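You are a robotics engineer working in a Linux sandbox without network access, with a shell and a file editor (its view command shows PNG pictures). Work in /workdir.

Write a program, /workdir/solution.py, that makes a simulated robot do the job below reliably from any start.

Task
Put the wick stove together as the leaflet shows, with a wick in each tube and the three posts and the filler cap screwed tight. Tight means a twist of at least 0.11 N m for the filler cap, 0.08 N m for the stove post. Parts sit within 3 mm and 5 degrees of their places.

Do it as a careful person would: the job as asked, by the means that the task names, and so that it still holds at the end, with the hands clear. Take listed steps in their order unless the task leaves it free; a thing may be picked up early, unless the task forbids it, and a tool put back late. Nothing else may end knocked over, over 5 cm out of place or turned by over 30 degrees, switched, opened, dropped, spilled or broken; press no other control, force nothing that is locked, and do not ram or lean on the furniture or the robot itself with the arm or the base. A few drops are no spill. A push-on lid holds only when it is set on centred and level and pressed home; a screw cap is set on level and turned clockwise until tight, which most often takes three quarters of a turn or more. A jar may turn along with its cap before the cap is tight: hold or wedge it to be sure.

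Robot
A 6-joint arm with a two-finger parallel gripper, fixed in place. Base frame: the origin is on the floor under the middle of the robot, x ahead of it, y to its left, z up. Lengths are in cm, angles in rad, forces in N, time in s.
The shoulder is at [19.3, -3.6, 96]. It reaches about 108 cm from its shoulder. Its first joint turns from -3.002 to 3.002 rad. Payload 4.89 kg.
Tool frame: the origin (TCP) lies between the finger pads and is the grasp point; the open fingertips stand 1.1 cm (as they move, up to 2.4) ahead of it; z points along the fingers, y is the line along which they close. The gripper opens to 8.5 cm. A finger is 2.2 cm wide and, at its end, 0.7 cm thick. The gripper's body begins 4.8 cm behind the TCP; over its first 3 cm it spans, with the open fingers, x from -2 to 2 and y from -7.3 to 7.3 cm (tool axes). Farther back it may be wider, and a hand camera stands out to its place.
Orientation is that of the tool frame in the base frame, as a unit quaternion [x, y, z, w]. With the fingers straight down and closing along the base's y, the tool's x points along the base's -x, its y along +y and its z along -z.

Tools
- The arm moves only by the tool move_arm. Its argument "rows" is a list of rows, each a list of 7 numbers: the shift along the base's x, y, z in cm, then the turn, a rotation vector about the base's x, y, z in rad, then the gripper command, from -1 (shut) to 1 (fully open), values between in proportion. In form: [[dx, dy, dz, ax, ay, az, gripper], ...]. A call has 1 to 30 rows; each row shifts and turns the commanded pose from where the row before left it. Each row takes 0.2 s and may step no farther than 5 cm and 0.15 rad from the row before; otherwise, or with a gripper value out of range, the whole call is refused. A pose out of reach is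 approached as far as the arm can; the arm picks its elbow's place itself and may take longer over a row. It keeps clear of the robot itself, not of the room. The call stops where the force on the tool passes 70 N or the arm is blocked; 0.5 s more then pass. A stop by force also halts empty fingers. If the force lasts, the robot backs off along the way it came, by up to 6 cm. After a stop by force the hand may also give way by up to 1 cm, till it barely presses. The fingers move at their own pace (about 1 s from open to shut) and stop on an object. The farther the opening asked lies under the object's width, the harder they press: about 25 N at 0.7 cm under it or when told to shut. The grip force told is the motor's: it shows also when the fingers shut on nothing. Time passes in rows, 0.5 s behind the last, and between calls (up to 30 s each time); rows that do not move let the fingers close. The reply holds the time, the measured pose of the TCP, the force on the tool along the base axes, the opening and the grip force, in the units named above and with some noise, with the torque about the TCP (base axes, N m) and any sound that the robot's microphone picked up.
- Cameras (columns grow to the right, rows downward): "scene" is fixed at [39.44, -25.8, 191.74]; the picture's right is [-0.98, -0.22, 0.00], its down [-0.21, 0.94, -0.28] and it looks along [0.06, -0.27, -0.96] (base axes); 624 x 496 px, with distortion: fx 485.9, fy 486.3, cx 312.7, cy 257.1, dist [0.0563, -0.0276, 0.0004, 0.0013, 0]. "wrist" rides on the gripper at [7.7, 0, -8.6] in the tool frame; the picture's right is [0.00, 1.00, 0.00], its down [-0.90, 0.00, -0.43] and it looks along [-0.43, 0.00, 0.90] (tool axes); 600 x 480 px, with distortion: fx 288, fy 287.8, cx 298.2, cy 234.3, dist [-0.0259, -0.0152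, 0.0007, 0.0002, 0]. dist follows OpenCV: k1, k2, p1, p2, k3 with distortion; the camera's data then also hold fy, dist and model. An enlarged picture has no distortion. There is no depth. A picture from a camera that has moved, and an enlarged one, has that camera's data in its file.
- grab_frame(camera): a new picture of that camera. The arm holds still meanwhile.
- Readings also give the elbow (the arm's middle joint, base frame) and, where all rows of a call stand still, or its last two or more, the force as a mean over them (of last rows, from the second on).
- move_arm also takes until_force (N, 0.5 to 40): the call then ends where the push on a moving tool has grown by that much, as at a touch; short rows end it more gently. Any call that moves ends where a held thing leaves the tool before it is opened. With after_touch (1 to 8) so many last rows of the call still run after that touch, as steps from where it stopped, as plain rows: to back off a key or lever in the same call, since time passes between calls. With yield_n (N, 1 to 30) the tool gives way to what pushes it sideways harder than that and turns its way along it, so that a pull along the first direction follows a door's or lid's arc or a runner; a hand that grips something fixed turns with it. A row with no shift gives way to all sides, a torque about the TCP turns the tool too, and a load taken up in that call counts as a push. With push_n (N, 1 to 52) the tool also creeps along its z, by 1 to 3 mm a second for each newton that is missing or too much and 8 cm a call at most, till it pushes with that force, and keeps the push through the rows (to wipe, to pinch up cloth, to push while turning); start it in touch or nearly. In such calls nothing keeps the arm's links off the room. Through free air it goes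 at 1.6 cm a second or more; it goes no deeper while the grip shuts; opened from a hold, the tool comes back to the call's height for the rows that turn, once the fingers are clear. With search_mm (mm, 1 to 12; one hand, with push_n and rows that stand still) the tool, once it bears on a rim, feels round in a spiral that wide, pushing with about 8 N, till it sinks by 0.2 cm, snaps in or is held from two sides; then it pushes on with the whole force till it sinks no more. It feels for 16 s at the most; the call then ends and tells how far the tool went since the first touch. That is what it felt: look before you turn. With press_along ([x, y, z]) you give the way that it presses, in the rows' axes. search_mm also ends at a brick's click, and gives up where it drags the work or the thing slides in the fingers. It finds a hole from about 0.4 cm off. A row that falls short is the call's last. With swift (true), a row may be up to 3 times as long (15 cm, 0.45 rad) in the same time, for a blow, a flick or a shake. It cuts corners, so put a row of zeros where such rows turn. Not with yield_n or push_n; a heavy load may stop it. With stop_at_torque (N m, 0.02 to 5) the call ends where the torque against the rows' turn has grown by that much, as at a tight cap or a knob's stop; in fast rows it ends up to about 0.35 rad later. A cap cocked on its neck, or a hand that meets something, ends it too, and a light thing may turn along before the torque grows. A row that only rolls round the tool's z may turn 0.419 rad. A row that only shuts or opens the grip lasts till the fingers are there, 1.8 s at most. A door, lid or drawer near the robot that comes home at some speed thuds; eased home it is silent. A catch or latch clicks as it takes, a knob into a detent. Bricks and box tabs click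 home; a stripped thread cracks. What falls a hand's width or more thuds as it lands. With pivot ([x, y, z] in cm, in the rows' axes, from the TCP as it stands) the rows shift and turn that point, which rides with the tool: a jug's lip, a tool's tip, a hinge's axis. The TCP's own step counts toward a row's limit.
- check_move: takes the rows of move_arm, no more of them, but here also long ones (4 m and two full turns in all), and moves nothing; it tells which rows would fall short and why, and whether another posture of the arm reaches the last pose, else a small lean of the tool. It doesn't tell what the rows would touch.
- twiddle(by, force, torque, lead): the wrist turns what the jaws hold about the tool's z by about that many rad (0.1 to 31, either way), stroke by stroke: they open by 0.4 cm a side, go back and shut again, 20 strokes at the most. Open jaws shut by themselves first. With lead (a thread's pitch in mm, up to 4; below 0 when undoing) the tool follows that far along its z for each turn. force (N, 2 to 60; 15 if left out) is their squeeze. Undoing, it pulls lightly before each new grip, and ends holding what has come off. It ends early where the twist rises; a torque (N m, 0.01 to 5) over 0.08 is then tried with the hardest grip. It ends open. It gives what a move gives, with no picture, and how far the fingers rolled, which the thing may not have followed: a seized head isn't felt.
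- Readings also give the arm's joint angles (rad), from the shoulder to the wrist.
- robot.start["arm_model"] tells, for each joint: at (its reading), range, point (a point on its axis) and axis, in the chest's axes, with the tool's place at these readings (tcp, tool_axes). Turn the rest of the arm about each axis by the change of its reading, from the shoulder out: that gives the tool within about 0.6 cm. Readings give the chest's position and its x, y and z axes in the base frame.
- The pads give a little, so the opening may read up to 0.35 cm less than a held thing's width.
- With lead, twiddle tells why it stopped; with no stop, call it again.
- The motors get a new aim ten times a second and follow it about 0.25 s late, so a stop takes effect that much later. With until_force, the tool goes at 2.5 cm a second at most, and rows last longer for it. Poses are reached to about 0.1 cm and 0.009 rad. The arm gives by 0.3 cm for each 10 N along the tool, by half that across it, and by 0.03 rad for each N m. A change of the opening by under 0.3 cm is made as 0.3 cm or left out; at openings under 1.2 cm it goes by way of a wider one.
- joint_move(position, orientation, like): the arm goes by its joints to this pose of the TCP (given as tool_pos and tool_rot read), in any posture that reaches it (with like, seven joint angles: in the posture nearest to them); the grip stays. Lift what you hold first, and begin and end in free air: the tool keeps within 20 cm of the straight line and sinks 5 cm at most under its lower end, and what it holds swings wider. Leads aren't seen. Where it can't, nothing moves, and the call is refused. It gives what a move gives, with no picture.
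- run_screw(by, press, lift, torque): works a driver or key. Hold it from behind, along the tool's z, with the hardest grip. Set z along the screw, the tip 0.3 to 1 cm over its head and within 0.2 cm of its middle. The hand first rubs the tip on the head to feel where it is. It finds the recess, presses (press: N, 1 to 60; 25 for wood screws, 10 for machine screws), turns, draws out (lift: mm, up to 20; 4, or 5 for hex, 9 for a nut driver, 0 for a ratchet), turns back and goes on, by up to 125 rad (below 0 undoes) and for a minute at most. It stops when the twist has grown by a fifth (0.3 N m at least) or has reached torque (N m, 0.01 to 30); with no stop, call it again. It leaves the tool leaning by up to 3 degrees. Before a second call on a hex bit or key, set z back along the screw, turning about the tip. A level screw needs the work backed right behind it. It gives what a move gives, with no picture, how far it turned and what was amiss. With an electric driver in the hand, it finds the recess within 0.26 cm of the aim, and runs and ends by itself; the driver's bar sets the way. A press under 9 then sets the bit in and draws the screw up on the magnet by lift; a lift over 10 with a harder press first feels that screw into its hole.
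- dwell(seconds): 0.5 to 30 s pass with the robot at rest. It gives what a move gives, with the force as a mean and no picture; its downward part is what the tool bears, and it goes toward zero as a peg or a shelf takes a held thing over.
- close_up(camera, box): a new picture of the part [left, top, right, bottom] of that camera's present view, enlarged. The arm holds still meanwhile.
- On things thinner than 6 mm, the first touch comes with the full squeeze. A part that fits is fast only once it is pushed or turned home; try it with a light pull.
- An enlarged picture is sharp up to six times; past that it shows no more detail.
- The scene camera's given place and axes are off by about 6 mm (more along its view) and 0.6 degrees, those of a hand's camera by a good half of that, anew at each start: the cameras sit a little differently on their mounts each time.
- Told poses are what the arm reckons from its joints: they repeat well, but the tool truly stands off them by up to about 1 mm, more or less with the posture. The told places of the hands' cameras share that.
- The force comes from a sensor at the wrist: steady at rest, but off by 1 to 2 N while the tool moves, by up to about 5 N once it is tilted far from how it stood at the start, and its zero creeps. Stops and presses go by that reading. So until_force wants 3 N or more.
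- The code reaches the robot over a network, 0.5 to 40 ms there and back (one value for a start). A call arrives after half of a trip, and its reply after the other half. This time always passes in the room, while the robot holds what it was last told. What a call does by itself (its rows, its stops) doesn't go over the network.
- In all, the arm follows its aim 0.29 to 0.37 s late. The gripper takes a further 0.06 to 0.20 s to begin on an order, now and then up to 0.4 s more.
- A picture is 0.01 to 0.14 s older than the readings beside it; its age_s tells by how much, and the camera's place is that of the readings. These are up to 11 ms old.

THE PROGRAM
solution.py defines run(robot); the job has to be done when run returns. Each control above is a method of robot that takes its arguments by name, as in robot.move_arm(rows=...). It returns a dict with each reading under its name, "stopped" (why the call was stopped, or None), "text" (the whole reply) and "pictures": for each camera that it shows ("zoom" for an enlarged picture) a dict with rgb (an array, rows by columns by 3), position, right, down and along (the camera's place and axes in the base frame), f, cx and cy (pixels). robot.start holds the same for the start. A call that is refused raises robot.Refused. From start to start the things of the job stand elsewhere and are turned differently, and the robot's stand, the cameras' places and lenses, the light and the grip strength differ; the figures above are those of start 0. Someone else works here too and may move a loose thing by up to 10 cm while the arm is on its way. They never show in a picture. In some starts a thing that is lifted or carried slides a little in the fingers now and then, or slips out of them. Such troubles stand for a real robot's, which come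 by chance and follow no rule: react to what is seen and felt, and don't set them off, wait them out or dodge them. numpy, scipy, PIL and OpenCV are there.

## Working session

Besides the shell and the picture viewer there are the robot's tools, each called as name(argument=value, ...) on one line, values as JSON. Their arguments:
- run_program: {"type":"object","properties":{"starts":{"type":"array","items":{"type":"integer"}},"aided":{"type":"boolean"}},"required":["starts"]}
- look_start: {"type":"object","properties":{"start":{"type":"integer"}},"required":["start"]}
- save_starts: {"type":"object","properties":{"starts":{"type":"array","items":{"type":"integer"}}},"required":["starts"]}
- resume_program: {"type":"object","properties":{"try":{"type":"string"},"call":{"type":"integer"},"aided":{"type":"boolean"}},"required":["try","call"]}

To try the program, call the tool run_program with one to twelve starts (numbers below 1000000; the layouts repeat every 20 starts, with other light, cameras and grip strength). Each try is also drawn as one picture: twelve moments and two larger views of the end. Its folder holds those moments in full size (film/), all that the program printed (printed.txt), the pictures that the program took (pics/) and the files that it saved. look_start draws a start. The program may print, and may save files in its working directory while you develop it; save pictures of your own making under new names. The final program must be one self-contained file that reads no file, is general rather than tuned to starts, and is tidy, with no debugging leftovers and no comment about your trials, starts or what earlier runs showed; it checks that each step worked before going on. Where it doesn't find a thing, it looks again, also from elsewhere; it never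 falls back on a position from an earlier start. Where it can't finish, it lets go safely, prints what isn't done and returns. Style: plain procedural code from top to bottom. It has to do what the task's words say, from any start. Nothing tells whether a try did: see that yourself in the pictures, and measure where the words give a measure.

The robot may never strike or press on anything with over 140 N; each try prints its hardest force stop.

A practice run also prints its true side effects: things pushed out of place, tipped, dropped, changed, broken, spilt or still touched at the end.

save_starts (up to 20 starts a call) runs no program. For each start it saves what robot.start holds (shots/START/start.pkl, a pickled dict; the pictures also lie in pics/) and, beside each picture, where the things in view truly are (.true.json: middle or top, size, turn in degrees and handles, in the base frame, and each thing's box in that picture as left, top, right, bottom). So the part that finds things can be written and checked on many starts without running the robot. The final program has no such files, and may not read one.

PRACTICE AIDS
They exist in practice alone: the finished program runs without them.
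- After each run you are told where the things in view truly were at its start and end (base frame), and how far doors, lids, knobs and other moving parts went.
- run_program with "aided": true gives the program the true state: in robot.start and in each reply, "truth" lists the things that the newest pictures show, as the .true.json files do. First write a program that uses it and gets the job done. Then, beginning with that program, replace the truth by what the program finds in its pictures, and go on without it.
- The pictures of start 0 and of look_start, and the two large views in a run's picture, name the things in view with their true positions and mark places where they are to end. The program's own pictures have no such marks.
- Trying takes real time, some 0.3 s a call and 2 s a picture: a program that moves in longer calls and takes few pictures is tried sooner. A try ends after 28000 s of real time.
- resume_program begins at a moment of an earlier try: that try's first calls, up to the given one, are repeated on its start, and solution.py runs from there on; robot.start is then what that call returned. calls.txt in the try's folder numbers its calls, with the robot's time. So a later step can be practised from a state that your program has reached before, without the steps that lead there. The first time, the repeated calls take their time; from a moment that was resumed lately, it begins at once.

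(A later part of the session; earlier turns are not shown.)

```bash
cd /workdir && sed -n 1,520p solution.py
```

```text
"""Assembles the wick stove in the order of its leaflet.

Lengths are in cm, angles in rad. A pose is a pair (position, rotation matrix).
"""
from types import SimpleNamespace

import cv2
import numpy as np
from scipy.spatial.transform import Rotation

# ---------------------------------------------------------------- poses

UP = np.array([0.0, 0.0, 1.0])
ORIGIN = (np.zeros(3), np.eye(3))
FINGERS_DOWN = np.diag([-1.0, 1.0, -1.0])


def turn(vector):
    return Rotation.from_rotvec(vector).as_matrix()


def turn_between(start, end):
    return Rotation.from_matrix(end @ start.T).as_rotvec()


def spin(angle):
    return turn(angle * UP)


def ray(angle):
    return np.array([np.cos(angle), np.sin(angle), 0.0])


def wrap(angle, period=2 * np.pi):
    return (angle + period / 2) % period - period / 2


def bearing(vector):
    return np.arctan2(vector[1], vector[0])


def flat_distance(a, b):
    return np.linalg.norm((np.asarray(a) - np.asarray(b))[..., :2], axis=-1)


def chain(a, b):
    return a[0] + a[1] @ b[0], a[1] @ b[1]


def invert(pose):
    return -pose[1].T @ pose[0], pose[1].T


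def carry(pose, points):
    return pose[0] + np.asarray(points) @ pose[1].T


def shifted(pose, shift):
    return pose[0] + shift, pose[1]


def tilt_of(pose):
    return np.arccos(np.clip(pose[1][2, 2], -1, 1))


def lies(pose):
    return tilt_of(pose) > 1.0


def swung(pose, rotation, pivot):
    return pivot + rotation @ (pose[0] - pivot), rotation @ pose[1]


def hand_turn(heading, lean=0.0):
    """Fingers down, camera facing along heading; lean swings the fingers that way."""
    return spin(heading) @ FINGERS_DOWN @ turn([0.0, -lean, 0.0])


def heading_of(rotation):
    return bearing(rotation[:, 1]) - np.pi / 2


# ---------------------------------------------------------------- the arm

FULL_OPENING = 8.5
BASE_AXIS = np.array([6.0, 0.0, 96.0])
SIDE_OFFSET = 13.4
ARM_LENGTH = 81.7
WRIST_LINK, HAND_LENGTH = 10.0, 24.2
ROLL_RANGE = 2.9

# Mount: the hand camera's told pose on the tool; lens: its true pose, seen from the told one.
# Bias: what brings the tool's readings in line with the camera's.
arm = SimpleNamespace(robot=None, reply=None, pose=None, on=None, grip=1.0, slipped=False,
                      mount=None, lens=ORIGIN, bias=ORIGIN, optics=None)


class Trouble(Exception):
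    """A step did not work out."""


def tip_length(opening):
    """How far the fingertips stand ahead of the TCP."""
    return 5.7 * np.sqrt(1 - (opening / 11.4 - 0.103) ** 2) - 3.27


def arm_heading(position):
    """The hand's heading at which the last joint is in the middle of its range."""
    out = position - BASE_AXIS
    return bearing(out) - np.arcsin(SIDE_OFFSET / max(np.hypot(*out[:2]), 20.0))


def roll_of(pose):
    return wrap(heading_of(pose[1]) - arm_heading(pose[0]))


def wrist_points(pose):
    """Where the two outer wrist joints lie for this pose of the TCP."""
    outer = pose[0] - HAND_LENGTH * pose[1][:, 2]
    side = ray(arm_heading(outer) + np.pi / 2)
    link = np.cross(pose[1][:, 2], side)
    inner = outer - WRIST_LINK * link / np.linalg.norm(link)
    return outer, inner, side


def reachable(pose, spare=1.0):
    _, inner, side = wrist_points(pose)
    stretch = np.linalg.norm(inner - SIDE_OFFSET * side - BASE_AXIS)
    return 25 < stretch < ARM_LENGTH - spare and abs(roll_of(pose)) < ROLL_RANGE


def read_pose(reply):
    return np.array(reply["tool_pos"], float), Rotation.from_quat(reply["tool_rot"]).as_matrix()


def take_reply(reply):
    position, rotation = read_pose(reply)
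    arm.reply, arm.pose = reply, (position + arm.bias[0], arm.bias[1] @ rotation)
    return reply


def send(rows, **options):
    """Runs the rows; tells why they were stopped, if they were."""
    rows = [[float(x) for x in row] for row in rows]
    for first in range(0, len(rows), 30):
        if take_reply(arm.robot.move_arm(rows=rows[first:first + 30], **options))["stopped"]:
            break
    if "left the tool" in (arm.reply["stopped"] or "") and riders(arm):
        arm.slipped = True
        raise Trouble(f"the {riders(arm)[0].kind.name} has slipped out of the fingers")
    return arm.reply["stopped"]


def rows_through(poses, step):
    """Rows from the present pose through the given ones, turning the way the wrist can."""
    rows, last = [], arm.pose
    for goal in poses:
        first = last
        headings = [arm_heading(p[0]) + roll_of(p) for p in (first, goal)]
        leans = [spin(-h) @ p[1] for h, p in zip(headings, (first, goal))]
        swing = turn_between(*leans)
        angle = np.hypot(headings[1] - headings[0], np.linalg.norm(swing))
        count = int(max(np.linalg.norm(goal[0] - first[0]) / step, angle / 0.14)) + 1
        for part in np.arange(1, count + 1) / count:
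            pose = (first[0] + part * (goal[0] - first[0]),
                    spin(headings[0] + part * (headings[1] - headings[0]))
                    @ turn(part * swing) @ leans[0])
            rows.append([*(pose[0] - last[0]), *turn_between(last[1], pose[1]), arm.grip])
            last = pose
    return rows


def move(*poses, step=4.5, **options):
    return send(rows_through(poses, step), **options)


def settle(pose):
    """Trims away what is left between the hand and a pose that it has just gone to."""
    for _ in range(3):
        if (np.linalg.norm(pose[0] - arm.pose[0]) < 0.06
                and np.linalg.norm(turn_between(arm.pose[1], pose[1])) < 0.007):
            break
        move(pose)


def set_opening(opening):
    arm.grip, arm.slipped = float(np.clip(2 * opening / FULL_OPENING - 1, -1, 1)), False
    send([[0, 0, 0, 0, 0, 0, arm.grip]])


# ---------------------------------------------------------------- shapes
# A shape has solids, which hide what lies behind them, and edges to look for in pictures.


def barrel(radius, low, high, bore=0.0, at=(0.0, 0.0)):
    return SimpleNamespace(round=True, radius=radius, bore=bore, low=low, high=high,
                           at=np.array([at[0], at[1], 0.0]))


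def brick(low, high, angle=0.0):
    return SimpleNamespace(round=False, low=np.array(low, float), high=np.array(high, float),
                           axes=spin(angle))


def hoop(radius, z, at=(0.0, 0.0)):
    """Points and tangents of a level circle."""
    count = int(np.clip(30 * radius, 20, 100))
    angles = (np.arange(count) + 0.5) * 2 * np.pi / count
    cos, sin, zero = np.cos(angles), np.sin(angles), np.zeros(count)
    return np.stack([at[0] + radius * cos, at[1] + radius * sin, z + zero, -sin, cos, zero], 1)


def line(start, end, count=12):
    along = np.subtract(end, start)
    points = start + np.outer((np.arange(count) + 0.5) / count, along)
    return np.hstack([points, np.tile(along / np.linalg.norm(along), (count, 1))])


def shape(solids, edges, flanks=()):
    """Flanks are barrels whose two outlines count as edges, too."""
    return SimpleNamespace(solids=list(solids), edges=np.vstack(edges), flanks=list(flanks))


def slab_span(start, along, low, high):
    """The part of each segment that lies between two planes."""
    along = np.where(np.abs(along) < 1e-9, 1e-9, along)
    a, b = (low - start) / along, (high - start) / along
    return np.minimum(a, b), np.maximum(a, b)


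def hidden(points, eye, solids, shrink=0.02):
    """Tells for each point whether a solid stands between it and the eye."""
    blocked = np.zeros(len(points), bool)
    for solid in solids:
        if solid.round:
            start, along = points - solid.at, eye - points
            enter, leave = slab_span(start[:, 2], along[:, 2], solid.low + shrink, solid.high - shrink)
            enter, leave = np.maximum(enter, 0), np.minimum(leave, 1)
            start, along = start[:, :2], along[:, :2]
            closest = -(start * along).sum(1) / ((along * along).sum(1) + 1e-9)
            near, first, last = (np.linalg.norm(start + t[:, None] * along, axis=1)
                                 for t in (np.clip(closest, enter, leave), enter, leave))
            blocked |= ((enter < leave) & (near < solid.radius - shrink)
                        & (np.maximum(first, last) > solid.bore + shrink * (solid.bore > 0)))
        else:
            enter, leave = slab_span(points @ solid.axes, (eye - points) @ solid.axes,
                                     solid.low + shrink, solid.high - shrink)
            blocked |= np.maximum(enter.max(1), 0) < np.minimum(leave.min(1), 1)
    return blocked


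def distances(points, solids):
    """How far each point lies from the nearest of the solids."""
    nearest = np.full(points.shape[:-1], np.inf)
    for solid in solids:
        if solid.round:
            out = flat_distance(points, solid.at)
            gaps = np.stack([np.maximum(out - solid.radius, solid.bore - out),
                             np.maximum(points[..., 2] - solid.high, solid.low - points[..., 2])], -1)
        else:
            gaps = np.maximum(points @ solid.axes - solid.high, solid.low - points @ solid.axes)
        nearest = np.minimum(nearest, np.linalg.norm(np.maximum(gaps, 0), axis=-1))
    return nearest


def hand_solids(opening):
    """Fingers, links and palm in the tool frame."""
    half, tip = opening / 2, tip_length(opening)
    solids = [brick((-3.2, -4.0, -14), (3.2, 4.0, -6.5))]
    for angle in (0, np.pi):
        solids.append(brick((-1.2, half - 0.04, tip - 4.0), (1.2, half + 1.35, tip + 0.08), angle))
        solids.append(brick((-2.0, 0.6 * half, -9.0), (2.0, half + 3.4, tip - 4.4), angle))
    return solids


def body_solids(opening):
    """Knuckles, body and camera in the tool frame."""
    span = 5.0 + 0.28 * opening
    return [brick((-2.0, -span, -9.5), (2.0, span, -6.0)), barrel(3.9, -24, -8.0),
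            brick((-5.6, -1.8, -13.0), (0.0, 1.8, -8.8)), brick((4.0, -1.9, -13.5), (10.2, 1.9, -8.3))]


def outline(view, form, pose):
    """The edge points of a shape that the view can see, and their tangents, in its own frame."""
    eye = carry(invert(pose), view.pose[0])
    edges = [form.edges]
    for flank in form.flanks:
        distance = flat_distance(eye, flank.at)
        if distance > 1.5 * flank.radius:
            for side in (-1, 1):
                angle = bearing(eye - flank.at) + side * np.arccos(flank.radius / distance)
                foot = flank.at + flank.radius * ray(angle)
                count = int(np.clip(5 * (flank.high - flank.low), 6, 30))
                edges.append(line(foot + flank.low * UP, foot + flank.high * UP, count))
    edges = np.vstack(edges)
    edges = edges[~hidden(edges[:, :3], eye, form.solids)]
    points = carry(pose, edges[:, :3])
    keep = in_view(view, points, 4)
    for place, solids in view.blockers:
        back = invert(place)
        keep &= ~hidden(carry(back, points), carry(back, view.pose[0]), solids)
    return edges[keep, :3], edges[keep, 3:]


# ---------------------------------------------------------------- pictures


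def make_view(picture):
    axes = np.array([picture["right"], picture["down"], picture["along"]], float).T
    told = (np.array(picture["position"], float), Rotation.from_matrix(axes).as_matrix())
    rgb = np.asarray(picture["rgb"], np.float32)
    smooth, level = cv2.GaussianBlur(rgb, (0, 0), 0.8), cv2.GaussianBlur(rgb, (0, 0), 4) + 15
    slopes = [cv2.Sobel(smooth, -1, *order) / (8 * level) for order in ((1, 0), (0, 1))]
    return SimpleNamespace(
        rgb=rgb, slopes=slopes, told=told, pose=told, blockers=[], masks=None,
        free=np.ones(rgb.shape[:2], np.float32),
        focal=np.array([picture["f"], picture.get("fy", picture["f"])]),
        centre=np.array([picture["cx"], picture["cy"]]), dist=picture.get("dist"))


def project(view, points):
    local = (points - view.pose[0]) @ view.pose[1]
    flat = local[..., :2] / np.maximum(local[..., 2:], 1e-3)
    if view.dist is not None:
        k1, k2, p1, p2 = view.dist[:4]
        x, y = np.clip(flat[..., 0], -9, 9), np.clip(flat[..., 1], -9, 9)
        r2 = np.minimum(x * x + y * y, 2.2)
        scale = 1 + k1 * r2 + k2 * r2 * r2
        flat = np.stack([x * scale + 2 * p1 * x * y + p2 * (r2 + 2 * x * x),
                         y * scale + 2 * p2 * x * y + p1 * (r2 + 2 * y * y)], -1)
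    return flat * view.focal + view.centre


def in_view(view, points, margin=0):
    pixels = project(view, points)
    return ((pixels >= margin) & (pixels <= np.array(view.rgb.shape[1::-1]) - 1 - margin)).all(-1)


def pixel_size(view, point):
    return (point - view.pose[0]) @ view.pose[1][:, 2] / view.focal[0]


def sample(image, pixels):
    """The image at an array of pixel places with two leading axes."""
    return cv2.remap(image, pixels.astype(np.float32), None, cv2.INTER_LINEAR)


def normals_in(view, points, tangents):
    along = project(view, points + 0.01 * tangents) - project(view, points)
    along /= np.linalg.norm(along, axis=-1, keepdims=True) + 1e-9
    return np.stack([along[..., 1], -along[..., 0]], -1)


def edge_field(gx, gy, soft=0.06):
    """Edge direction as a doubled angle, with a length that saturates with the contrast."""
    xx, xy, yy = (gx * gx).sum(-1), (gx * gy).sum(-1), (gy * gy).sum(-1)
    strength = np.sqrt(xx + yy) + 1e-6
    return np.dstack([xx - yy, 2 * xy]) / (strength * (strength + soft))[..., None]


# ---------------------------------------------------------------- fitting shapes to pictures


def sweep(views, form, poses, shifts, step):
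    """The best of the poses, each tried at all the shifts, which lie a step apart."""
    scores = np.zeros((len(poses), len(shifts)))
    for view in views:
        blur = max(0.4 * step / pixel_size(view, poses[0][0]), 0.5)
        field = cv2.GaussianBlur(edge_field(*view.slopes), (0, 0), blur)
        for score, pose in zip(scores, poses):
            points, tangents = outline(view, form, pose)
            if len(points) < 10:
                continue
            every = len(points) // 350 + 1
            points = carry(pose, points[::every])
            nx, ny = normals_in(view, points, tangents[::every] @ pose[1].T).T
            seen = sample(field, project(view, points + shifts[:, None]))
            score += (seen[..., 0] * (nx * nx - ny * ny) + seen[..., 1] * 2 * nx * ny).mean(1)
    best, shift = np.unravel_index(scores.argmax(), scores.shape)
    return shifted(poses[best], shifts[shift])


def grid(step, *spans):
    """Shifts on a lattice that reaches out to each of the given vectors, either way."""
    shifts = np.zeros((1, 3))
    for span in spans:
        count = int(np.ceil(np.linalg.norm(span) / step))
        offsets = np.outer(np.linspace(-1, 1, 2 * count + 1), span)
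        shifts = (shifts[:, None] + offsets).reshape(-1, 3)
    return shifts


def level_sweep(views, form, poses, slack, step):
    """The best of the poses, each tried within slack of its place at the same height."""
    return sweep(views, form, poses, grid(step, slack * ray(0), slack * ray(np.pi / 2)), step)


def match_edges(view, form, pose, reach):
    """For each visible edge point: the nearest clear edge in the picture, and a weight."""
    local, tangents = outline(view, form, pose)
    if len(local) == 0:
        return local, np.zeros((0, 2)), np.zeros((0, 2)), np.zeros(0)
    points = carry(pose, local)
    pixels, normals = project(view, points), normals_in(view, points, tangents @ pose[1].T)
    along = normals[:, ::-1] * (-1, 1)
    offsets = np.arange(-reach - 1, reach + 1.01, 0.5)
    probes = pixels[:, None] + offsets[:, None] * normals[:, None]
    gx, gy = (sum(sample(slope, probes + k * along[:, None]) for k in (-1.5, 0, 1.5)) / 3
              for slope in view.slopes)
    across, lengthwise = (np.linalg.norm(gx * d[:, :1, None] + gy * d[:, 1:, None], axis=2)
                          for d in (normals, along))
    before, middle, after = across[:, :-2], across[:, 1:-1], across[:, 2:]
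    peak = (middle >= before) & (middle > after) & (lengthwise[:, 1:-1] < 0.6 * middle)
    clarity = peak * np.clip(middle - 0.015, 0, None) / (middle + 0.04)
    best = (clarity * np.exp(-(offsets[1:-1] / reach) ** 2)).argmax(1)
    before, middle, after, weight = (a[np.arange(len(best)), best] for a in (before, middle, after, clarity))
    bend = 2 * middle - before - after + 1e-9
    offset = offsets[best + 1] + np.clip(0.25 * (after - before) / bend, -0.5, 0.5)
    return local, pixels + offset[:, None] * normals, normals, weight


def solve(misses, weights, values, spreads, scale):
    """Robust least squares; each value is drawn toward zero according to its spread."""
    values, free = values.copy(), np.flatnonzero(spreads)
    for _ in range(4):
        miss = misses(values)
        slope = np.stack([(misses(values + 1e-4 * np.eye(len(values))[k]) - miss) / 1e-4 for k in free], 1)
        trust = weights / (1 + (miss / scale) ** 2) ** 2
        pull = 1 / spreads[free] ** 2
        values[free] -= np.linalg.solve(slope.T @ (trust[:, None] * slope) + np.diag(pull),
                                        slope.T @ (trust * miss) + pull * values[free])
    return values


def refine(views, form, pose, spreads, axes=np.eye(3), reach=5.0, pivot=None):
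    """Fits the pose to the edges. Spreads: how far it may shift and turn about the axes.

    Returns the pose and the share of its visible edges that the pictures bear out.
    """
    pivot = pose[0] if pivot is None else pivot

    def posed(values):
        return shifted(swung(pose, turn(axes @ values[3:]), pivot), axes @ values[:3])

    def misses(values):
        place = posed(values)
        return np.concatenate([((project(view, carry(place, local)) - found) * normals).sum(1)
                               for view, (local, found, normals, _) in zip(views, matches)])

    values = np.zeros(6)
    close = max(1.2, 0.03 / pixel_size(views[0], pose[0]))
    for width in (reach * close / 1.2, 2.5 * close, 2 * close, 1.7 * close):
        matches = [match_edges(view, form, posed(values), width) for view in views]
        weights = np.concatenate([match[3] for match in matches])
        if len(weights) < 15:
            return pose, 0.0
        values = solve(misses, weights, values, np.asarray(spreads, float), 0.6 * width)
    return posed(values), float(np.mean((np.abs(misses(values)) < close) & (weights > 0.15)))


# ---------------------------------------------------------------- the parts
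# Each part has its origin in the middle of its underside.

TUBES = [3.7 * ray(np.pi / 8 + k * np.pi / 4) for k in range(8)]
STUDS = [8.21 * ray(np.pi / 3 + k * 2 * np.pi / 3) for k in range(3)]
NECK = np.array([8.0, 0.0, 0.0])
TANK_TOP, WASHER_TOP, NECK_TOP, BOSS_TOP, TUBE_TOP = 6.0, 6.3, 7.4, 8.0, 9.2
PLATE_HOLES = [3.7 * ray(k * np.pi / 4) for k in range(8)]
PLATE_FLOOR = 0.4
FINS = [k * 2 * np.pi / 3 for k in range(3)]
SHOULDER = 13.5
BLOCK_FLOOR = 0.5


def tank_shape():
    solids = [barrel(9.9, 0, 5.7), barrel(2.39, 6, BOSS_TOP), barrel(1.05, 6, NECK_TOP, 0.76, NECK)]
    edges = [hoop(2.39, 7.96), hoop(1.6, WASHER_TOP, NECK),
             hoop(1.05, NECK_TOP, NECK), hoop(0.76, NECK_TOP, NECK)]
    for at in TUBES:
        solids.append(barrel(0.565, 6, TUBE_TOP, 0.395, at))
        edges += [hoop(0.565, TUBE_TOP, at), hoop(0.395, TUBE_TOP, at)]
    for at in STUDS:
        solids.append(barrel(0.27, 6, 7.3, at=at))
        edges.append(hoop(0.9, WASHER_TOP, at))
    return shape(solids, edges)


def plate_shape():
    solids = [barrel(6.05, 0, 0.9, 5.85), barrel(6.05, 0, 0.4), barrel(4.92, 0, 0.8, 4.75),
              barrel(2.62, 0, 0.8), barrel(2.4, 0, 1.1), barrel(1.17, 0, 2.72)]
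    circles = [(6.05, 0), (6.05, 0.9), (5.85, 0.9), (5.85, 0.4), (4.92, 0.8), (4.92, 0.4), (4.75, 0.8),
               (4.75, 0.4), (2.62, 0.4), (2.62, 0.8), (2.4, 1.1), (1.17, 2.72)]
    return shape(solids, [hoop(*c) for c in circles] + [hoop(0.63, 0.4, at) for at in PLATE_HOLES])


def ring_shape():
    solids = [barrel(9.72, 0, 0.35, 6.61)]
    edges = [hoop(radius, z) for radius in (9.72, 6.61) for z in (0, 0.35)]
    for angle in FINS:
        solids.append(brick((4.65, -0.38, 0.35), (9.65, 0.38, 2.35), angle))
        corners = np.array([[4.65, -0.38, 2.35], [9.65, -0.38, 2.35], [9.65, 0.38, 2.35], [4.65, 0.38, 2.35]])
        corners = corners @ spin(angle).T
        edges += [line(corners[k - 1], corners[k], (4, 24)[k % 2]) for k in range(4)]
        edges.append(hoop(0.39, 0.35, 8.21 * ray(angle + np.pi / 3)))
    return shape(solids, edges)


def sleeve_shape(radius, bore, height):
    wall = barrel(radius, 0, height, bore)
    return shape([wall], [hoop(radius, height), hoop(bore, height), hoop(radius, 0), hoop(bore, 0)], [wall])


def cap_shape():
    body = barrel(1.475, 0, 1.52)
    return shape([body], [hoop(1.475, 0), hoop(1.475, 1.52)], [barrel(1.475, 0.2, 1.3)])


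def spreader_shape():
    return shape([barrel(3.2, 0.8, 1.1), barrel(0.85, 1.1, 2.85)],
                 [hoop(3.2, 0.8), hoop(3.2, 1.1), hoop(0.9, 1.4), hoop(0.85, 2.85)], [barrel(0.9, 1.5, 2.7)])
```

```bash
cd /workdir && sed -n 520,1050p solution.py
```

```text
                 [hoop(3.2, 0.8), hoop(3.2, 1.1), hoop(0.9, 1.4), hoop(0.85, 2.85)], [barrel(0.9, 1.5, 2.7)])


def wick_shape():
    body = barrel(0.374, 0.3, 5.3)
    return shape([body, barrel(0.24, 0, 5.6)], [hoop(0.24, 0), hoop(0.374, 0.3), hoop(0.24, 5.6)], [body])


def post_shape():
    body, pin = barrel(0.735, 0, SHOULDER), barrel(0.3, SHOULDER, 14.3)
    return shape([body, pin], [hoop(0.735, 0), hoop(0.735, SHOULDER), hoop(0.3, SHOULDER), hoop(0.12, 14.8)],
                 [body, pin])


def block_shape(length, width, height, slots, bore):
    corners = np.array([[1, 1, 0], [-1, 1, 0], [-1, -1, 0], [1, -1, 0]]) * (length / 2, width / 2, 0)
    edges = [line(corners[k - 1] + z * UP, corners[k] + z * UP, 30) for k in range(4) for z in (0, height)]
    return shape([brick(corners[2], corners[0] + height * UP)], edges + [hoop(bore, height, at) for at in slots])


def kind(name, form, radius, height, period=0.0, marks=(), grip=None, entry=0.0, gap=(-1, 0.22), thread=None):
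    """Period: the turn after which the part looks the same (0 for a round one).

    Marks: what tells it from afar, as (colour or "edge", height, inner radius, outer radius, weight).
    Entry: how far above its seat it first meets the stove. Gap: the heights above it at which it is let go.
    """
    return SimpleNamespace(name=name, form=form, radius=radius, height=height, period=period,
                           marks=marks, grip=grip, entry=entry, gap=gap, thread=thread)


def pinch(tips, width, opening, aside=0.0):
    """Fingertips at that height, round something that wide, that far off the part's axis."""
    return SimpleNamespace(tips=tips, width=width, opening=opening, aside=aside)


def screw(lead, torque, tips):
    """A thread of that lead in mm, to be turned to that torque in N m with the fingertips at that height."""
    return SimpleNamespace(lead=lead, torque=torque, tips=tips)


WICK_SLOTS = [np.array([x, y, BLOCK_FLOOR]) for x in (-5.4, -1.8, 1.8, 5.4) for y in (-1.9, 1.9)]
POST_SLOTS = [np.array([x, 0.0, BLOCK_FLOOR]) for x in (-5.0, 0.0, 5.0)]

TANK = kind("tank", tank_shape(), 10.2, TUBE_TOP, 2 * np.pi,
            [("green", 5.8, 6.5, 9.5, 1), ("green", 5.8, 12.5, 14, -0.7)])
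CAP = kind("filler cap", cap_shape(), 1.5, 1.55, 0,
           [("red", 1.2, 0, 1.3, 1), ("red", 1.2, 2.4, 4, -1.5), ("yellow", 1.2, 2.4, 4, -1.5)],
           pinch(0.45, 2.96, 4.6), entry=1.1, gap=(0.25, 0.8), thread=screw(3.0, 0.18, 0.45))
PLATE = kind("burner plate", plate_shape(), 6.05, 2.8, np.pi / 4,
             [("edge", 0.6, 5.9, 6.2, 0.7), ("dark", 0.6, 0, 5.6, 0.6), ("dark", 0.6, 7.2, 8.2, -0.5),
              ("green", 0.6, 0, 5.6, -1)],
             pinch(1.35, 2.35, 4.2), entry=1.2)
WICK = kind("wick", wick_shape(), 0.37, 5.6, grip=pinch(4.2, 0.75, 2.0), entry=3.2, gap=(-1, 0.9))
NARROW = kind("narrow chimney", sleeve_shape(2.86, 2.69, 7.0), 2.86, 7.0, 0,
              [("edge", 7, 2.6, 2.95, 0.8), ("dark", 7, 0, 2.5, 0.6), ("dark", 3.5, 5, 6.5, -0.6),
               ("green", 7, 0, 2.5, -1)],
              pinch(4.4, 5.7, 7.6), entry=0.75)
SPREADER = kind("flame spreader", spreader_shape(), 3.2, 3.0, 0,
                [("yellow", 1.1, 0, 3.0, 1), ("yellow", 1.1, 4.2, 6, -1.5)],
                pinch(1.6, 1.8, 3.6), entry=0.8)
MIDDLE = kind("middle chimney", sleeve_shape(4.66, 4.48, 8.8), 4.66, 8.8, 0,
              [("edge", 8.8, 4.35, 4.8, 1.1), ("dark", 8.8, 0, 4, 0.3), ("green", 8.8, 0, 4, -1)],
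              pinch(6.8, 0.25, 2.0, 4.5), entry=0.5)
JACKET = kind("green jacket", sleeve_shape(5.755, 5.59, 10.6), 5.76, 10.6, 0,
              [("edge", 10.6, 5.45, 5.9, 0.8), ("green", 10.6, 4.6, 5.7, 0.7), ("green", 5, 10, 12, -0.7)],
              pinch(8.25, 0.25, 2.0, 5.6), entry=0.5)
POST = kind("post", post_shape(), 0.74, 14.8,
            grip=pinch(10.8, 1.47, 3.0), entry=1.2, gap=(0.1, 0.9), thread=screw(1.0, 0.125, 12.2))
RING = kind("pan ring", ring_shape(), 9.72, 2.4, 2 * np.pi / 3,
            [("dark", 0.3, 7, 9.3, 1), ("dark", 0.3, 0, 4.2, -0.5), ("dark", 0.3, 10.8, 12, -0.5)],
            pinch(0.35, 5.0, 6.8, 7.15), entry=1.3)
WICK_BLOCK = kind("wick block", block_shape(14.6, 7.6, 2.55, WICK_SLOTS, 0.45), 8.2, 6.1, np.pi,
                  [("wood", 2.6, 0, 3.4, 0.5), ("wood", 2.6, 3.4, 7, 1.0), ("wood", 2.6, 9.5, 11.5, -2)])
POST_BLOCK = kind("post block", block_shape(14.0, 5.0, 2.8, POST_SLOTS, 0.87), 7.4, 15.3, np.pi,
                  [("wood", 2.8, 0, 2.4, 0.6), ("wood", 2.8, 3.5, 6.8, 1.5), ("wood", 2.8, 9, 11, -3)])

SNUG = (CAP, WICK, POST)
SLEEVES = (MIDDLE, JACKET)
SHADE = 5.0  # up to this height it is too dark inside a sleeve to see edges


# ---------------------------------------------------------------- spotting parts from afar

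CELL = 0.5


def soft_step(value, low, high):
    return np.clip((value - low) / (high - low), 0, 1)


def colour_masks(view):
    """How much each pixel looks like each colour; most of any view is grey."""
    logs = np.log(cv2.GaussianBlur(view.rgb, (0, 0), 0.8) + 8)
    light = logs.mean(2)
    lit = light > np.percentile(light, 35)
    red, green, blue = np.moveaxis(logs - np.median((logs - light[..., None])[lit], axis=0), 2, 0)
    dim = np.median(light[lit]) - light
    return {
        "green": soft_step(green - red, 0.15, 0.4) * soft_step(green - blue, 0.08, 0.2),
        "red": soft_step(red - green, 0.7, 1.0),
        "yellow": soft_step(green - blue, 0.4, 0.7) * soft_step(red - green, 0.0, 0.1)
        * soft_step(red - green, 0.7, 0.5),
        "wood": soft_step(red - green, 0.08, 0.16) * soft_step(red - blue, 0.7, 0.5) * soft_step(dim, 1.2, 0.9),
        "dark": soft_step(dim, 0.35, 0.75) * soft_step(np.abs(red - green), 0.35, 0.2),
        "bare": soft_step(np.ptp([red, green, blue], axis=0), 0.2, 0.12) * soft_step(dim, 0.8, 0.6)
        * soft_step(dim, -0.3, -0.2)}


def annulus(inner, outer, order=0):
    """A mean over a ring of cells; with an order of 2 it answers to edges that run round it."""
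    count = int(outer / CELL) + 1
    x, y = np.meshgrid(*[np.arange(-count, count + 1) * CELL] * 2)
    band = soft_step(np.hypot(x, y), inner - CELL, inner) * soft_step(np.hypot(x, y), outer + CELL, outer)
    return band * np.exp(1j * order * np.arctan2(y, x)) / band.sum()


def spot(views, thing, table, middle, span):
    """The likeliest places of a part within span of middle, best first."""
    offsets = np.arange(-span - 14, span + 14.01, CELL)
    x, y = np.meshgrid(middle[0] + offsets, middle[1] + offsets)
    score = np.zeros(x.shape)
    for colour, height, inner, outer, weight in thing.marks:
        points = np.dstack([x, y, np.full(x.shape, table + height)])
        total, count = np.zeros(x.shape), np.zeros(x.shape)
        for view in views:
            view.masks = view.masks or colour_masks(view)
            pixels = project(view, points)
            free = sample(view.free, pixels)
            if colour == "edge":
                flat = np.log(sample(cv2.GaussianBlur(view.rgb, (0, 0), 0.8), pixels) + 8)
                field = edge_field(*(cv2.Sobel(flat, -1, *order) / 8 for order in ((1, 0), (0, 1))), 0.1)
                kernel = annulus(inner, outer, 2)
                total += cv2.filter2D(field[..., 0] * free, -1, kernel.real)
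                total += cv2.filter2D(field[..., 1] * free, -1, kernel.imag)
            else:
                total += cv2.filter2D(sample(view.masks[colour], pixels) * free, -1, annulus(inner, outer).real)
            count += cv2.filter2D(free, -1, annulus(inner, outer).real)
        score += weight * total / np.maximum(count, 0.7)
    score[np.hypot(x - middle[0], y - middle[1]) > span] = -1
    places = []
    for _ in range(4):
        best = np.unravel_index(score.argmax(), score.shape)
        places.append((np.array([x[best], y[best], table]), score[best]))
        score[np.hypot(x - x[best], y - y[best]) < thing.radius + 2] = -1
    return places


# ---------------------------------------------------------------- what stands where
# A piece stands on the bench (on is None), on another piece, or is held by the arm.
# Home: what it was taken from, and its pose there. Seat: the pose that it is to have on the tank.
# Blocked: grasps at which the hand met something. Doubts: places where it was taken to be, in vain.
# Lost: the place on the bench where it went missing. Facing: its likely turn, and by how much that may be off.
# Cleared: the places on the bench from which standing pieces were taken, each with the radius left free.

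USUAL_BENCH_HEIGHT = 73.0

bench = SimpleNamespace(height=USUAL_BENCH_HEIGHT, middle=None, pieces=[], overviews=[], cleared=[], tank=None)


def add_piece(its_kind, on=None, pose=None):
    bench.pieces.append(SimpleNamespace(kind=its_kind, on=on, pose=pose, home=(on, pose), seat=None,
                                        blocked=[], doubts=[], lost=None, facing=(np.eye(3), np.pi)))
    return bench.pieces[-1]


def is_known(piece):
    return piece.pose is not None and (piece.on is None or is_known(piece.on))


def pose_of(piece):
    return piece.pose if piece.on is None else chain(pose_of(piece.on), piece.pose)


def put(piece, pose, on):
    piece.on, piece.pose = on, pose if on is None else chain(invert(pose_of(on)), pose)


def middle_of(piece, pose):
    return carry(pose, piece.kind.height / 2 * UP)


def riders(piece):
    return [other for other in bench.pieces if other.on is piece]


def others(piece):
    return [other for other in bench.pieces
            if other is not piece and other.on is not piece and is_known(other)]


def loaded_form(piece, exact):
    """The shape of a piece with what stands on it; if exact, without the edges of parts that have play."""
    def moved(barrels, place):
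        return [barrel(b.radius, b.low + place[0][2], b.high + place[0][2], b.bore, carry(place, b.at))
                for b in barrels if b.round]

    form = piece.kind.form
    solids, edges, flanks = list(form.solids), [form.edges], list(form.flanks)
    for rider in riders(piece):
        place, form = rider.pose, rider.kind.form
        solids += moved(form.solids, place)
        if rider.kind in SLEEVES:
            solids += moved([barrel(rider.kind.radius, 0, SHADE)], place)
        if rider.kind in SNUG or not exact:
            flanks += moved(form.flanks, place)
            edges.append(np.hstack([carry(place, form.edges[:, :3]), form.edges[:, 3:] @ place[1].T]))
    return shape(solids, edges, flanks)


def bounds(piece, margin):
    """Points round a piece and what stands on it."""
    points = [carry(pose_of(piece), hoop(piece.kind.radius + margin, z)[:, :3])
              for z in (-margin / 2, piece.kind.height + margin / 2)]
    return np.vstack(points + [bounds(rider, margin) for rider in riders(piece)])


# ---------------------------------------------------------------- looking


def look(around=None):
    """A picture from the hand's camera, enlarged to the given points if there are any."""
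    size = np.array(arm.optics.rgb.shape[1::-1])
    if around is None:
        view = make_view(arm.robot.grab_frame(camera="wrist")["pictures"]["wrist"])
    else:
        arm.optics.pose = chain(chain(arm.pose, arm.mount), arm.lens)
        pixels = np.clip(project(arm.optics, around), 0, size)
        half = size / 2 * np.clip(np.max(np.ptp(pixels, axis=0) / size), 1 / 6, 0.99)
        middle = np.clip((pixels.min(0) + pixels.max(0)) / 2, half, size - 1 - half)
        box = [float(x) for x in (*(middle - half), *(middle + half))]
        view = make_view(arm.robot.close_up(camera="wrist", box=box)["pictures"]["zoom"])
    arm.pose, view.read = chain(view.told, invert(arm.mount)), read_pose(arm.reply)
    arm.bias = (arm.bias[0] + 0.3 * (arm.pose[0] - view.read[0] - arm.bias[0]),
                turn(0.3 * turn_between(arm.bias[1] @ view.read[1], arm.pose[1])) @ arm.bias[1])
    view.pose, view.hand = chain(view.told, arm.lens), (arm.pose, hand_solids(arm.reply["width"]))
    if around is None:
        coarse = np.dstack(np.meshgrid(*[np.arange(2, length, 4.0) for length in size]))
        rays = np.dstack([(coarse - view.centre) / view.focal, np.ones(coarse.shape[:2])])
        covered = hidden(carry(arm.mount, 40 * rays.reshape(-1, 3)), arm.mount[0], view.hand[1])
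        covered = cv2.dilate(covered.reshape(coarse.shape[:2]).astype(np.float32), np.ones((5, 5)))
        view.free = cv2.resize(1 - covered, tuple(size))
    return view


def shows(view, place):
    return sample(view.free, project(view, place[None, None]))[0, 0] > 0.5


def prepare(views, piece, place, exact=False):
    """Tells the views what may hide a piece at that place, and gives its shape."""
    near = [(pose_of(other), other.kind.form.solids) for other in others(piece)
            if flat_distance(pose_of(other)[0], place) < 25]
    for view in views:
        view.blockers = [view.hand] + near
    return loaded_form(piece, exact)


def fit_standing(piece, views, pose, slack, swing=0.0):
    """Fits a piece that stands on the bench within slack of a pose, turned by swing at most.

    Loose parts on it help to find its place, but only what is fast on it tells its turn.
    """
    form, step = prepare(views, piece, pose[0]), np.clip(slack / 6, 0.1, 0.3)
    swing, spreads = min(swing, piece.kind.period / 2), (0.3, 0.3, 0, 0, 0, 0.05 * bool(piece.kind.period))
    angles = np.linspace(-swing, swing, 2 * int(swing * piece.kind.radius / (1.5 * step)) + 1)
    turns = [spin(angle - angles.mean()) @ pose[1] for angle in angles]
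    pose = level_sweep(views, form, [(pose[0], rotation) for rotation in turns], slack, step)
    if any(rider.kind not in SNUG for rider in riders(piece)):
        form = loaded_form(piece, True)
        pose = level_sweep(views, form, [(pose[0], rotation) for rotation in turns], 0.45, 0.15)
    return refine(views, form, pose, spreads)


def fit_lying(piece, views, pose, slack, swing):
    """The same for a tube or rod on its side, which may rest on the edge of something flat."""
    middle, step = middle_of(piece, pose), np.clip(slack / 6, 0.1, 0.4)
    form = prepare(views, piece, middle)
    angles = np.linspace(-swing, swing, 2 * int(swing * piece.kind.height / (3 * step)) + 3)
    pose = level_sweep(views, form, [swung(pose, spin(angle), middle) for angle in angles], slack, step)
    return refine(views, form, pose, (0.3, 0.3, 0.05, 0.01, 0.01, 0.05), pivot=middle_of(piece, pose))


def is_taken(place, piece):
    """Tells whether another piece stands where this one would."""
    return any(flat_distance(other.pose[0], place) < (1.0 if other is bench.tank else 0.6) * other.kind.radius
               for other in others(piece) if other.on is None and other.kind is not RING)


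def bareness(points):
    """How bare the bench looked at the start, at an array of points with two leading axes."""
    return np.max([sample(view.bare, project(view, points)) for view in bench.overviews], axis=0)


def standing_places(piece, views, middle, span):
    """Where a piece may stand within span of middle: poses, each with its merit."""
    for place, score in spot(views, piece.kind, bench.height, middle, span):
        showing = [view for view in views if shows(view, place)]
        if score > 0.3 and showing and not is_taken(place, piece):
            pose, quality = fit_standing(piece, showing, (place, piece.facing[0]), 2.0, piece.facing[1])
            yield pose, score + quality


def fallen_places(piece, views, middle, span):
    """The same for a tube or rod that has fallen: round where it went missing, and on free bench."""
    for place in middle + grid(8, span * ray(0), span * ray(np.pi / 2)):
        showing, away = [view for view in views if shows(view, place)], flat_distance(place, piece.lost)
        bare = bareness(place + hoop(3, 0)[None, :, :3]).mean() > 0.3
        if len(showing) < 2 or away > 26 and not (bare and 40 < flat_distance(place, BASE_AXIS) < 110):
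            continue
        fits = []
        if piece.kind in (WICK, POST):
            fits.append(fit_standing(piece, showing, (place, np.eye(3)), 4.2))
        if piece.kind in (WICK, NARROW):
            foot = place + piece.kind.radius * UP - piece.kind.height / 2 * ray(0)
            fits.append(fit_lying(piece, showing, (foot, turn([0, np.pi / 2, 0])), 4.2, np.pi / 2))
        for pose, quality in fits:
            if sum(len(outline(view, piece.kind.form, pose)[0]) > 70 for view in showing) > 1:
                yield pose, 4 * quality - 1.3 - away / 100


def identify(piece, views, middle, span):
    """Looks for a piece in wide views within span of middle, and notes where it is."""
    piece.on, piece.pose, best = None, None, 0.9
    places = list(standing_places(piece, views, middle, span))
    if piece.lost is not None:
        places += fallen_places(piece, views, middle, span)
    for pose, merit in places:
        merit -= 0.2 * sum(flat_distance(pose[0], doubt) < 2 for doubt in piece.doubts)
        if merit > best:
            piece.pose, best = pose, merit
    return piece.pose is not None


def sight(piece):
    """Measures a piece on the bench from where the hand is, also if it has been moved nearby."""
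    for _ in range(2):
        fit = fit_lying if lies(piece.pose) else fit_standing
        pose, quality = fit(piece, [look(bounds(piece, 1.2))], piece.pose, 0.9, 0.08)
        if quality > 0.55:
            piece.pose = pose
            return True
        piece.doubts.append(piece.pose[0])
        if piece.lost is None:
            piece.lost = piece.pose[0]
        if not identify(piece, [look()], piece.pose[0], 14):
            break
    return False


def look_around(swings, distance):
    """Wide views of the bench from high up, at these bearings from the middle of the work."""
    views, out = [], bench.middle - BASE_AXIS
    for swing in swings:
        heading = bearing(out) + swing
        place = BASE_AXIS + np.clip(np.hypot(*out[:2]) - 4, 52, 68) * distance * ray(heading)
        if not riders(arm):
            arm.grip = 1.0
        travel(within_reach((place, hand_turn(heading, 0.1)), bench.height + 46))
        views.append(look())
    return views


def look_near(place):
    """Wide views of a place on the bench from three sides."""
    views = []
    for roll in (0.2, 1.6, -1.3):
        travel(within_reach(viewpoint(place, 40, roll), bench.height + 32))
        views.append(look())
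    return views


def search(piece):
    """Looks for a piece from one set of viewpoints after the other."""
    if piece.lost is not None and identify(piece, look_near(piece.lost), piece.lost, 24):
        return
    for swings, distance in (((0.4, 0, -0.4), 1.0), ((-0.7, -0.2, 0.25, 0.7), 1.12), ((1.2, 0.1, -1.2), 0.8)):
        if identify(piece, look_around(swings, distance), bench.middle, 70):
            return
    raise Trouble(f"the {piece.kind.name} is not to be seen")


def viewpoint(point, distance, roll, lean=0.0):
    """The pose of the hand whose camera has the point straight ahead."""
    rotation = hand_turn(arm_heading(point) + roll, lean)
    return point - rotation @ (arm.mount[0] + distance * arm.mount[1][:, 2]), rotation


def fit_tank_freely(view, swing):
    """Fits the tank in a view whose camera may be well off its told place, also along its line of sight."""
    place, rotation = bench.tank.pose
    form = prepare([view], bench.tank, place)
    poses = [(place + depth * view.pose[1][:, 2], spin(angle) @ rotation)
             for depth in np.linspace(-2, 2, 7) for angle in np.arange(-swing, swing + 0.01, 0.04)]
    pose = level_sweep([view], form, poses, 2.0, 0.25)
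    for _ in range(2):
        pose, quality = refine([view], form, pose, (1, 1, 1, 0.01, 0.01, 0.05))
    return pose, quality


def calibrate():
    """Looks at the tank from all sides to learn how the camera sits and how high the bench is."""
    tank, views = bench.tank, []
    for distance, roll, lean in ((32, 0.3, -0.4), (23, 1.9, 0), (32, 1.0, 0.25), (22, 0.2, 0),
                                 (24, -0.6, 0.4), (23, -1.8, 0), (30, -1.2, -0.4), (21, -0.2, -0.25)):
        hand = viewpoint(tank.pose[0] + BOSS_TOP * UP, distance, roll, lean)
        if reachable(hand):
            move(hand) if views else travel(hand)
            settle(hand)
            view = look(bounds(tank, 0.5))
            view.tank, quality = fit_tank_freely(view, 0.04 if views else np.pi)
            if quality > 0.65:
                views.append(view)
                tank.pose = (tank.pose[0], spin(bearing(view.tank[1][:, 0])))
    if len(views) < 5:
        return False
    matches = [match_edges(view, TANK.form, view.tank, 2.5) for view in views]

    def misses(values):
        pose = (views[0].tank[0] + values[6:9], spin(values[9]) @ tank.pose[1])
        found = []
        for view, (local, pixels, normals, _) in zip(views, matches):
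            view.pose = chain(view.told, (values[:3], turn(values[3:6])))
            found.append(((project(view, carry(pose, local)) - pixels) * normals).sum(1))
        return np.concatenate(found)

    values, weights = np.zeros(10), np.concatenate([match[3] for match in matches])
    for scale in (50, 5, 1.5):
        values = solve(misses, weights, values, np.array([0.4] * 3 + [0.008] * 3 + [2, 2, 2, 0.1]), scale)
    if np.median(np.abs(misses(values))) > 1.0:
        return False
    arm.lens = (values[:3], turn(values[3:6]))
    tank.pose = (views[0].tank[0] + values[6:9], spin(values[9]) @ tank.pose[1])
    bench.height = tank.pose[0][2]
    offsets = np.linalg.lstsq(np.vstack([np.hstack([view.read[1], np.eye(3)]) for view in views]),
                              np.concatenate([view.told[0] - view.read[0] for view in views]), rcond=None)[0]
    turns = Rotation.from_matrix([view.read[1].T @ view.told[1] for view in views])
    arm.mount, arm.bias = (offsets[:3], turns.mean().as_matrix()), (offsets[3:], np.eye(3))
    take_reply(arm.reply)
    return True


def survey(robot):
    """Finds the tank, calibrates on it, and notes where the other things lie."""
    scene = make_view(robot.start["pictures"]["scene"])
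    eye, along = scene.pose[0], scene.pose[1][:, 2]
    bench.middle = eye + along * (bench.height - eye[2]) / along[2]
    place, score = spot([scene], TANK, bench.height, bench.middle, 60)[0]
    if score > 0.6:
        bench.middle = place
    bench.overviews = look_around((0.5, 0, -0.5), 1.0)
    identify(bench.tank, bench.overviews, bench.middle, 70)
    for attempt in range(4):
        if attempt or not is_known(bench.tank):
            search(bench.tank)
        if calibrate():
            break
    else:
        raise Trouble("the tank could not be measured")
    bench.middle, bench.tank.facing = bench.tank.pose[0], (bench.tank.pose[1], 1.0)
    for view in bench.overviews:
        view.pose = chain(view.told, arm.lens)
        view.bare = cv2.erode(view.masks["bare"] * view.free, np.ones((9, 9)))
    for piece in bench.pieces:
        if piece.on is None and piece is not bench.tank:
            identify(piece, bench.overviews, bench.middle, 65)


# ---------------------------------------------------------------- getting about

HOVER = 7.0


def within_reach(pose, height):
    """The pose at that height, drawn in toward the robot as far as its reach asks."""
    place = np.array([*pose[0][:2], height])
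    inward = -ray(bearing(place - BASE_AXIS))
    for pull in range(40):
        if reachable((place + pull * inward, pose[1])):
            return place + pull * inward, pose[1]
    return place, pose[1]


def travel(goal):
    """Goes up, over whatever stands on the way, and gently down to the goal; slower with a load."""
    height, lifting, crossing = bench.height + 30, 4.5, 4.5
    for piece in riders(arm):
        path = np.linspace(pose_of(piece)[0], chain(goal, piece.pose)[0], 20)
        tops = [bounds(other, 0)[:, 2].max() for other in others(piece)
                if flat_distance(path, pose_of(other)[0]).min() < other.kind.radius + piece.kind.radius + 8]
        corners = carry(invert(arm.pose), bounds(piece, 0))
        hang = -min((corners @ end[1][2]).min() for end in (arm.pose, goal))
        height, lifting, crossing = max(tops + [bench.height + 11]) + 3.5 + hang, 0.7, 2.0
    rise, fall = ([within_reach(end, z) for z in np.arange(height, end[0][2] + 0.5, -4.0)]
                  for end in (arm.pose, goal))
    for leg, pace in ((rise[::-1], {"step": lifting}), (fall[:1] or [goal], {"step": crossing}),
                      (fall[1:] + [goal] if fall else [], {"until_force": 15})):
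        if leg and move(*leg, **pace):
            raise Trouble("the arm met something on its way")
    if np.linalg.norm(arm.pose[0] - goal[0]) > 1.0:
        move(goal)


def hand_points(hand, opening):
    """Points on the fingers, palm, camera and wrist, and the room that each takes up."""
    half, tip = opening / 2, tip_length(opening)
    corners = [(1.1, half + 0.7, tip), (1.1, half + 1.3, tip - 0.7), (1.1, half + 1.3, tip - 2.2),
               (1.6, half + 2.2, tip - 3.8), (2, half + 3.4, -4.8), (2, half + 3.4, -7.8),
               (3, 3, -5.5), (4, 4, -11)]
    points = [(a * x, b * y, z) for x, y, z in corners for a in (-1, 0, 1) for b in (-1, 1)]
    points += [(x, y, z) for x in (-5.6, 6.5, 10.2) for y in (-2, 0, 2) for z in (-8.3, -13)]
    outer, inner, side = wrist_points(hand)
    housings = [outer, inner, inner - 0.5 * SIDE_OFFSET * side, inner - SIDE_OFFSET * side]
    return np.vstack([carry(hand, points), housings]), np.r_[np.zeros(len(points)), [7.0] * len(housings)]


def room_round(hands, opening, piece):
    """For each pose of the hand: how near it comes to the other pieces."""
    points = np.array([hand_points(hand, opening)[0] for hand in hands])
    gaps = points[..., 2] - bench.height + 1.5
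    for other in others(piece):
        gaps = np.minimum(gaps, distances(carry(invert(pose_of(other)), points), other.kind.form.solids))
    gaps = (gaps - hand_points(hands[0], opening)[1]).min(1)
    rims = np.vstack([carry(pose_of(other), other.kind.form.edges[::4, :3]) for other in others(piece)])
    rims = rims[flat_distance(rims[:, None], [hand[0] for hand in hands]).min(1) < 28]
    local = np.array([carry(invert(hand), rims) for hand in hands])
    return np.minimum(gaps, distances(local, hand_solids(opening) + body_solids(opening)).min(1, initial=np.inf))


def crowding(hands, opening, piece, room):
    """For each pose of the hand: a cost for having less than that room, and for being over things."""
    bare = bareness(np.array([hand_points(hand, opening)[0] for hand in hands]))
```

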